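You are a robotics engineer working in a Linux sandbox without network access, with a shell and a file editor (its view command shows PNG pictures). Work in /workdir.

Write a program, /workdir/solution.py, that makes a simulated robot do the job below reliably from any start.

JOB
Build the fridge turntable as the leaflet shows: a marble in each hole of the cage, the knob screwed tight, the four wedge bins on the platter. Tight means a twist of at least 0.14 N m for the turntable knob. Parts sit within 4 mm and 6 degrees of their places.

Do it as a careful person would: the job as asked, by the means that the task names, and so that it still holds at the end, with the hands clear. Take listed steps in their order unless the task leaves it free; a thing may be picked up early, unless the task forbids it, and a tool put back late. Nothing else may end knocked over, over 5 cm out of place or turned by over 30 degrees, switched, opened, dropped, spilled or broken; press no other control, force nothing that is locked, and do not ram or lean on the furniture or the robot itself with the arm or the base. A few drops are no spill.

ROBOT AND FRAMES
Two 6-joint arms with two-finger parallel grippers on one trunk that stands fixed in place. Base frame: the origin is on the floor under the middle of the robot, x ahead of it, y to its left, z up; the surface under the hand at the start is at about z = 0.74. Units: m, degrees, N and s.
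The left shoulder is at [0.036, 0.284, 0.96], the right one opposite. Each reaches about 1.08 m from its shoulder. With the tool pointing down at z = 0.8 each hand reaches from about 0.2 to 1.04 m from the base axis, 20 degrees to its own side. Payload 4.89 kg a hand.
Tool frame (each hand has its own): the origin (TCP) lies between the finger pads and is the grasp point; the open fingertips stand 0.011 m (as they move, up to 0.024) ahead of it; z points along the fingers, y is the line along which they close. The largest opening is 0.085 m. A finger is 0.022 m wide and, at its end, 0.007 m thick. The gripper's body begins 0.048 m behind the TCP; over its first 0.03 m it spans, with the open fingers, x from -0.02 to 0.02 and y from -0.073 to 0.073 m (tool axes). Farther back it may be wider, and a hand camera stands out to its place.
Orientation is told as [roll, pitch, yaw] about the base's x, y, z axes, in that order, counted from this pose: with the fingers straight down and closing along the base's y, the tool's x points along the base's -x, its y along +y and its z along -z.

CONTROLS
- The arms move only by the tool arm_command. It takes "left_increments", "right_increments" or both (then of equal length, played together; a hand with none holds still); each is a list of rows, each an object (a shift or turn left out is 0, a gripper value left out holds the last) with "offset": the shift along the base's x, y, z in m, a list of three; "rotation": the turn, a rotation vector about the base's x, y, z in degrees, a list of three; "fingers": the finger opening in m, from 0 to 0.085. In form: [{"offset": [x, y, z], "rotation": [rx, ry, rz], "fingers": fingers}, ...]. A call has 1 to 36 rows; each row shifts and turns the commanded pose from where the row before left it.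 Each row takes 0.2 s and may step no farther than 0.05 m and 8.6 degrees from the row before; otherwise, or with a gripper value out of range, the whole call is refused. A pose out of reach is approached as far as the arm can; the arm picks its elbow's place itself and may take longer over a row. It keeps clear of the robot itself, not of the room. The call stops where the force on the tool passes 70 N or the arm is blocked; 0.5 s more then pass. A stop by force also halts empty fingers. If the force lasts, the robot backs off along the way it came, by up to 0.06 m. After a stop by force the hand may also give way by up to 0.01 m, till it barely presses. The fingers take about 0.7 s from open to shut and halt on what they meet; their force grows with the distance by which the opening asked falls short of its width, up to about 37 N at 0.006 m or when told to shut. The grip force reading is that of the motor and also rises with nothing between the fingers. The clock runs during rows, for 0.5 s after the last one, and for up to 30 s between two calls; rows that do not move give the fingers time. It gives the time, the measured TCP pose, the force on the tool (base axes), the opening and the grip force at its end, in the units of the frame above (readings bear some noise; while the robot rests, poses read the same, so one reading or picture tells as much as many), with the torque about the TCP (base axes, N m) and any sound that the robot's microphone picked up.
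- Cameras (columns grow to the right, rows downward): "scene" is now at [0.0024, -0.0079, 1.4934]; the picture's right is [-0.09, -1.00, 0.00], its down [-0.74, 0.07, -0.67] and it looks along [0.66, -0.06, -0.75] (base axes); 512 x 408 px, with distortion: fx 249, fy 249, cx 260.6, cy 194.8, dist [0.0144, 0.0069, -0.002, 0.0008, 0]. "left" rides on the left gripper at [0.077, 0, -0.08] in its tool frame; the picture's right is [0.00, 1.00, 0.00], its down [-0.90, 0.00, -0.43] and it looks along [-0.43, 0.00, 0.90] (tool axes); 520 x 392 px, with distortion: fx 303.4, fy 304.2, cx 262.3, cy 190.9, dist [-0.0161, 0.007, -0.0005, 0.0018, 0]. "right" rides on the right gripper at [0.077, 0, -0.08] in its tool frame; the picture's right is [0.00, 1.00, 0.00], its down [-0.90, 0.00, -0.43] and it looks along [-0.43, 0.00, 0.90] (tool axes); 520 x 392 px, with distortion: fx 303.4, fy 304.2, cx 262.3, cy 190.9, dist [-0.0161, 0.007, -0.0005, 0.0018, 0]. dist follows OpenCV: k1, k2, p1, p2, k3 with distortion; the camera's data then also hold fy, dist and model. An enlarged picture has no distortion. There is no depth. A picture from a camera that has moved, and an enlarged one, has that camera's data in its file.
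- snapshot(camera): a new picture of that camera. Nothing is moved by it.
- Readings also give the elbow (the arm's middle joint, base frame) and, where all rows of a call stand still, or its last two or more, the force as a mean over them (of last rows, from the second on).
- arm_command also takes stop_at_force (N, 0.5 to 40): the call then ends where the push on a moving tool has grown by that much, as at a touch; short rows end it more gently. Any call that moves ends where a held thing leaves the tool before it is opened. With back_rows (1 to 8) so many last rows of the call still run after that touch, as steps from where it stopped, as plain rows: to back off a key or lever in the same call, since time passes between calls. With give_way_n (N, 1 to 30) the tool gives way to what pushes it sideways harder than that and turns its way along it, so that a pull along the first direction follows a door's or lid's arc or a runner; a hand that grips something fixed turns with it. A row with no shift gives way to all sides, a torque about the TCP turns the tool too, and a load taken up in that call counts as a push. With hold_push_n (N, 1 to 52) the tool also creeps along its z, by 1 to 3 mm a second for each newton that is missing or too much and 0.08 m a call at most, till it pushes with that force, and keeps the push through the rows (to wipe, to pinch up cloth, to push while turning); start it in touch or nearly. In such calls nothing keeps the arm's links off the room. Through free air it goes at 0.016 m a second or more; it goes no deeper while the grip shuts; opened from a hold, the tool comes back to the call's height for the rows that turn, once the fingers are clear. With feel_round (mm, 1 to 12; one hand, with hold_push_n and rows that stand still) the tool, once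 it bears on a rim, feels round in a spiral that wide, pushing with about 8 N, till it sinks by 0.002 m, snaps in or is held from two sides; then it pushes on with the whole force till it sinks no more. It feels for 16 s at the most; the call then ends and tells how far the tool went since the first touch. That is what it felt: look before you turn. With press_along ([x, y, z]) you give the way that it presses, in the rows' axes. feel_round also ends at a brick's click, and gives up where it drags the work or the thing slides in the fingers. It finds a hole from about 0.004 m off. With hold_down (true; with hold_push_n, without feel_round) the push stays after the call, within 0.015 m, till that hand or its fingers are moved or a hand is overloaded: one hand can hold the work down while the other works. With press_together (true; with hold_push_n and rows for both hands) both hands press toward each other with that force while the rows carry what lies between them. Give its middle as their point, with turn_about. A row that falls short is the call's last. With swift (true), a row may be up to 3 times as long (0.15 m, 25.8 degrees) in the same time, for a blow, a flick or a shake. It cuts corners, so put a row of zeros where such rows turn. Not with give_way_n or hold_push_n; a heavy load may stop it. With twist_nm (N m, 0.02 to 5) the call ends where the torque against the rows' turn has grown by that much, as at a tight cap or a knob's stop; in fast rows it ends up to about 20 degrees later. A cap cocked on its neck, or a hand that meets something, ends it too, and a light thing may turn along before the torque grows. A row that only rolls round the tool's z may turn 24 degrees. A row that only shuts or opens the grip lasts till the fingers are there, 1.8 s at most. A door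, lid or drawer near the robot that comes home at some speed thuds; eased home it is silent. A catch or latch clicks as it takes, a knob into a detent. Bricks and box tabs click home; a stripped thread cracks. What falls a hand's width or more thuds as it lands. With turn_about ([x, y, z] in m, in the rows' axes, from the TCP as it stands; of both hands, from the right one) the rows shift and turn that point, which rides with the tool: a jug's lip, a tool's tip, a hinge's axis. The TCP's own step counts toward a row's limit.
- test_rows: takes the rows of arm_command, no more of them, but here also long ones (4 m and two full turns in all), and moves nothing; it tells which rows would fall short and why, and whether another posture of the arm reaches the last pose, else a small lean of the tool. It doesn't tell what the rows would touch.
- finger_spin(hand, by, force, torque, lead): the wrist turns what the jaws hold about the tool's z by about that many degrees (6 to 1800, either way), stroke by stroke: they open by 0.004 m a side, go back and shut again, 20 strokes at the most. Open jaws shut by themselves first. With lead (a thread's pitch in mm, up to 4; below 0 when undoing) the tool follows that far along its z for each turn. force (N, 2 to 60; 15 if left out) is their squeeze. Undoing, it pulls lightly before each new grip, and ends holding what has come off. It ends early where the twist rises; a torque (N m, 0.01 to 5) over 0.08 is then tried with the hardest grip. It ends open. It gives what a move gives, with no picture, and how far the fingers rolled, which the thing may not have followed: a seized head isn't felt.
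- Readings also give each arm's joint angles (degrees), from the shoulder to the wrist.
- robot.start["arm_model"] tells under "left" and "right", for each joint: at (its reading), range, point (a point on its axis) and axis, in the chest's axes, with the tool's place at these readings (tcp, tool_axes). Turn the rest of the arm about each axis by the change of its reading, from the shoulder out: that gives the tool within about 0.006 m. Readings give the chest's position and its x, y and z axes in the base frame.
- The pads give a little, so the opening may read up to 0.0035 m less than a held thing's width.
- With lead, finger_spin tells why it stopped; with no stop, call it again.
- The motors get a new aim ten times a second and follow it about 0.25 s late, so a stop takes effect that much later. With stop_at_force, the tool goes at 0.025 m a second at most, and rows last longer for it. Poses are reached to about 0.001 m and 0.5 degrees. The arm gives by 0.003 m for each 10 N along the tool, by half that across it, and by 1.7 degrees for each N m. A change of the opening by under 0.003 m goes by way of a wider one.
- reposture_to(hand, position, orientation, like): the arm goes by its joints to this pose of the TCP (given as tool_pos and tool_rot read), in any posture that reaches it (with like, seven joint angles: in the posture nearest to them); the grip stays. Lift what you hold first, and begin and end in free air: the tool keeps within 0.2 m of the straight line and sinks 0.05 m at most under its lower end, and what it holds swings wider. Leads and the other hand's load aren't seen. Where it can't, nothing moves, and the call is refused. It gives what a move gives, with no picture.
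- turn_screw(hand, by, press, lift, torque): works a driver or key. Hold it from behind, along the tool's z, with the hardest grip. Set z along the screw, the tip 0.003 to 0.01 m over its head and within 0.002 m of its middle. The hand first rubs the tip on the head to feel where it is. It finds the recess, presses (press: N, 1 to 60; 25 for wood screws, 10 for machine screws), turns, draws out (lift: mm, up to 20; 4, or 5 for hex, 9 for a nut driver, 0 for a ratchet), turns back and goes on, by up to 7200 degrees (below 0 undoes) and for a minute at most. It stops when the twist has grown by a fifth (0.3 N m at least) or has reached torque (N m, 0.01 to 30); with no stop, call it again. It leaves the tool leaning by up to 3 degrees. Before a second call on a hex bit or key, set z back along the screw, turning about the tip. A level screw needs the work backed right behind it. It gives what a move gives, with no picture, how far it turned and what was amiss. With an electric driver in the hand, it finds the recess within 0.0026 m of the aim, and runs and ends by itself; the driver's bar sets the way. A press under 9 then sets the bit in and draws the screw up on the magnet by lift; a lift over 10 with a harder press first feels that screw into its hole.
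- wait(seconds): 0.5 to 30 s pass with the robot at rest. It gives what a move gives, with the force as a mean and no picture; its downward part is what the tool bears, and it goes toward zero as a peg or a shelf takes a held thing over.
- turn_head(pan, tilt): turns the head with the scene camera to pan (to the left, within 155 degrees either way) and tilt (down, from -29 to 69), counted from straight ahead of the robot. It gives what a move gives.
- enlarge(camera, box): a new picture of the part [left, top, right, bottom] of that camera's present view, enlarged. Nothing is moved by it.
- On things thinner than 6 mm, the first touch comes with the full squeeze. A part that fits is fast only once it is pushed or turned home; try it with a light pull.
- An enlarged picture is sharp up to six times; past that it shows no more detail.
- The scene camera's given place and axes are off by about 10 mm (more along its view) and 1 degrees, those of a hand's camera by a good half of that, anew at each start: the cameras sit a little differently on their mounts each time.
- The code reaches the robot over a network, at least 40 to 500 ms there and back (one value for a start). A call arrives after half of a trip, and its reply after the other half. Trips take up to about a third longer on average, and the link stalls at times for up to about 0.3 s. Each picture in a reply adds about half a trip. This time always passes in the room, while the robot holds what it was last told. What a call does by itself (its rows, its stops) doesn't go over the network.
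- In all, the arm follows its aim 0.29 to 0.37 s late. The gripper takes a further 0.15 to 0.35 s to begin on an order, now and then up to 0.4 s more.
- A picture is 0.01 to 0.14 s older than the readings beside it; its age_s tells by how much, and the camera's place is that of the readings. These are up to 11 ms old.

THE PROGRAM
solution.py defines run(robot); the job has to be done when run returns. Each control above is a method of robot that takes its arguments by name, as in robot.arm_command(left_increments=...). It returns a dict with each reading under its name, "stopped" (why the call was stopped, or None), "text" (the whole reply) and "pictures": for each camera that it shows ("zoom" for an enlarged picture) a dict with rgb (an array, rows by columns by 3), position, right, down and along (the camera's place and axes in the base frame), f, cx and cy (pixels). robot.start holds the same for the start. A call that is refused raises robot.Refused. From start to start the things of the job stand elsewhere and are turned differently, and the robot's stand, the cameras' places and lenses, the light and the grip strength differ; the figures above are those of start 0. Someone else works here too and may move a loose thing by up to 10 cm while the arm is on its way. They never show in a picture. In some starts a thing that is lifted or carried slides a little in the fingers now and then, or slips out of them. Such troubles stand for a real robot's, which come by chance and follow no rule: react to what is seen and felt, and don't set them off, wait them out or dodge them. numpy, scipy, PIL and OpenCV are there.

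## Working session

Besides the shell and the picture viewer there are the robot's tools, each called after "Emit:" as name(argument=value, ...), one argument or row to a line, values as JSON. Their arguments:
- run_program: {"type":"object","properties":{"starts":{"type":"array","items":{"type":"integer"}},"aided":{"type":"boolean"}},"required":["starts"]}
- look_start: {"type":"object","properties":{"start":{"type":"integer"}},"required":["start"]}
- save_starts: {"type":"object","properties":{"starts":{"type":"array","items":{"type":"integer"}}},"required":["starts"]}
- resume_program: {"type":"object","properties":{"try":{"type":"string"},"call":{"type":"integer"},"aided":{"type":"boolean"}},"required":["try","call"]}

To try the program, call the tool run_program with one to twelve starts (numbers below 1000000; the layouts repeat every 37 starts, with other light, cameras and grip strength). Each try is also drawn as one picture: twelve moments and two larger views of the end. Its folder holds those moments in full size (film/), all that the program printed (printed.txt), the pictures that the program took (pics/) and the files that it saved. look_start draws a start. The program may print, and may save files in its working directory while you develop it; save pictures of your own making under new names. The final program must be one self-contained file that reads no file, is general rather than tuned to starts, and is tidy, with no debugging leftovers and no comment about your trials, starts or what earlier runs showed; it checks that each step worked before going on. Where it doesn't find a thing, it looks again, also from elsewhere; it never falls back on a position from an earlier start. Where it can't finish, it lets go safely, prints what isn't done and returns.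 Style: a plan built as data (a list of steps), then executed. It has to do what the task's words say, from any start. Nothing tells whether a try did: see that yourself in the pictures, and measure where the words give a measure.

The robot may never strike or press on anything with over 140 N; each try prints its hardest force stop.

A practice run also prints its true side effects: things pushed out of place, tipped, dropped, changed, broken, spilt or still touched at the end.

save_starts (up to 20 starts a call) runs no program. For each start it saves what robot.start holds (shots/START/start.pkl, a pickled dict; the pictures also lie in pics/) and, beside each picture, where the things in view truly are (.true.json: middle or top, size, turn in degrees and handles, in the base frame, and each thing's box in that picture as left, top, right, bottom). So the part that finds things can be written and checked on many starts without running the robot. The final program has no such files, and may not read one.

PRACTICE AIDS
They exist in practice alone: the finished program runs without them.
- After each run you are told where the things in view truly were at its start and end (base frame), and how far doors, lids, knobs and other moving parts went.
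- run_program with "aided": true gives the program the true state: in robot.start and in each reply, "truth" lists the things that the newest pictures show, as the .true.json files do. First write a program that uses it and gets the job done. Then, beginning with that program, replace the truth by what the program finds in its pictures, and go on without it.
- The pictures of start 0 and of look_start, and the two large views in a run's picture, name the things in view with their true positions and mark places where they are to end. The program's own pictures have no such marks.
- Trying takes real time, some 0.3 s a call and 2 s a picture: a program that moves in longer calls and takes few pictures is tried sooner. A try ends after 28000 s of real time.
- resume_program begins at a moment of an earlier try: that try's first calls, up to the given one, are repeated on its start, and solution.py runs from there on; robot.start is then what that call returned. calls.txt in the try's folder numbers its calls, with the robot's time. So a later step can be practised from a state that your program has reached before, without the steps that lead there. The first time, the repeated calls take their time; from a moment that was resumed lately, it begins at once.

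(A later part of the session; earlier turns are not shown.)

View /workdir/view/a.png

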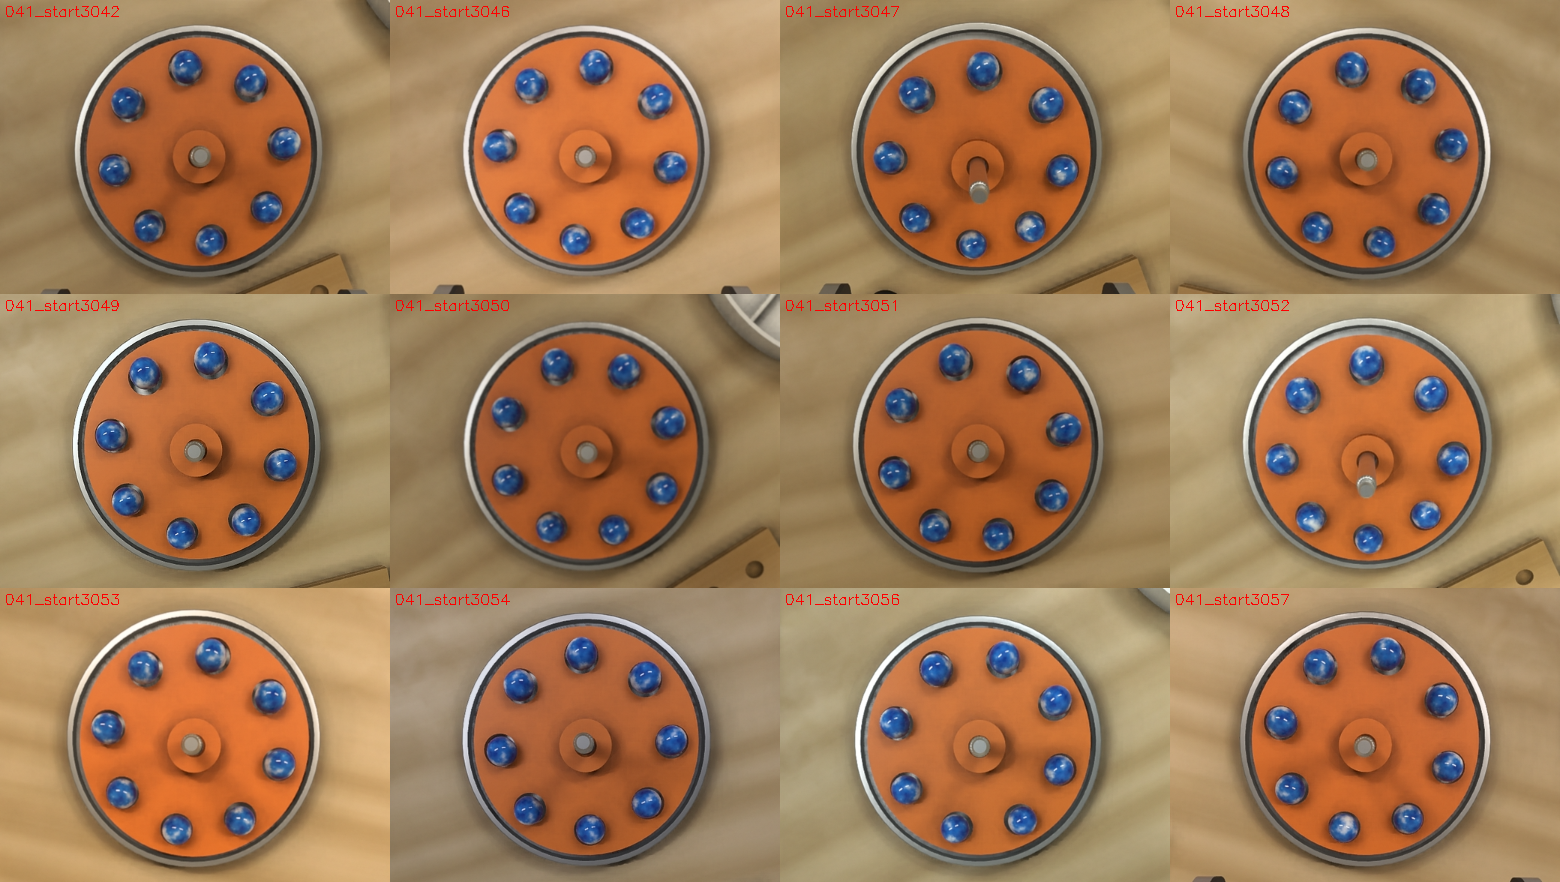

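View /workdir/runs/041_start3048/film.png

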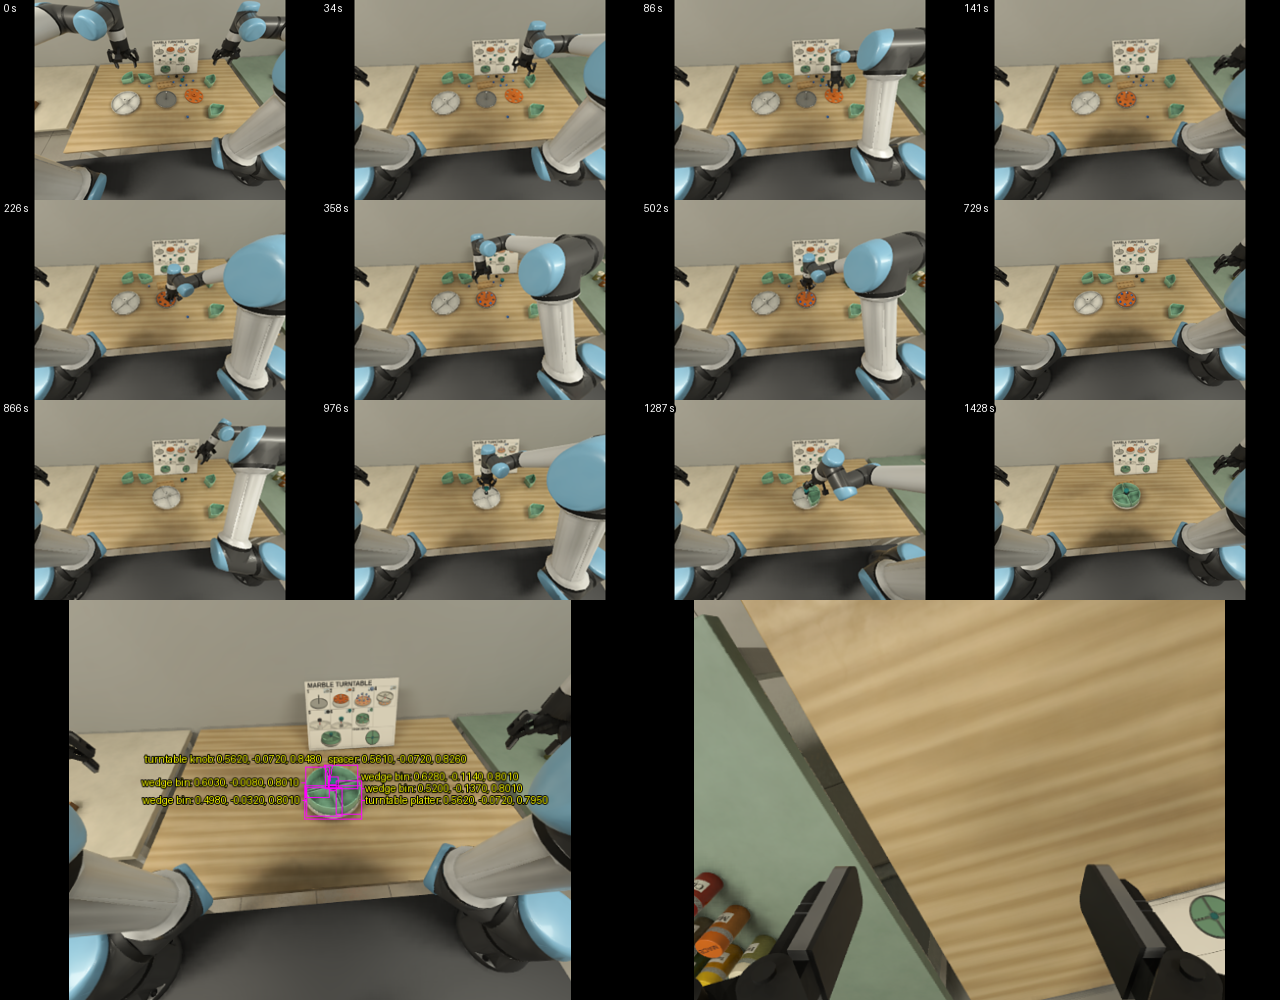

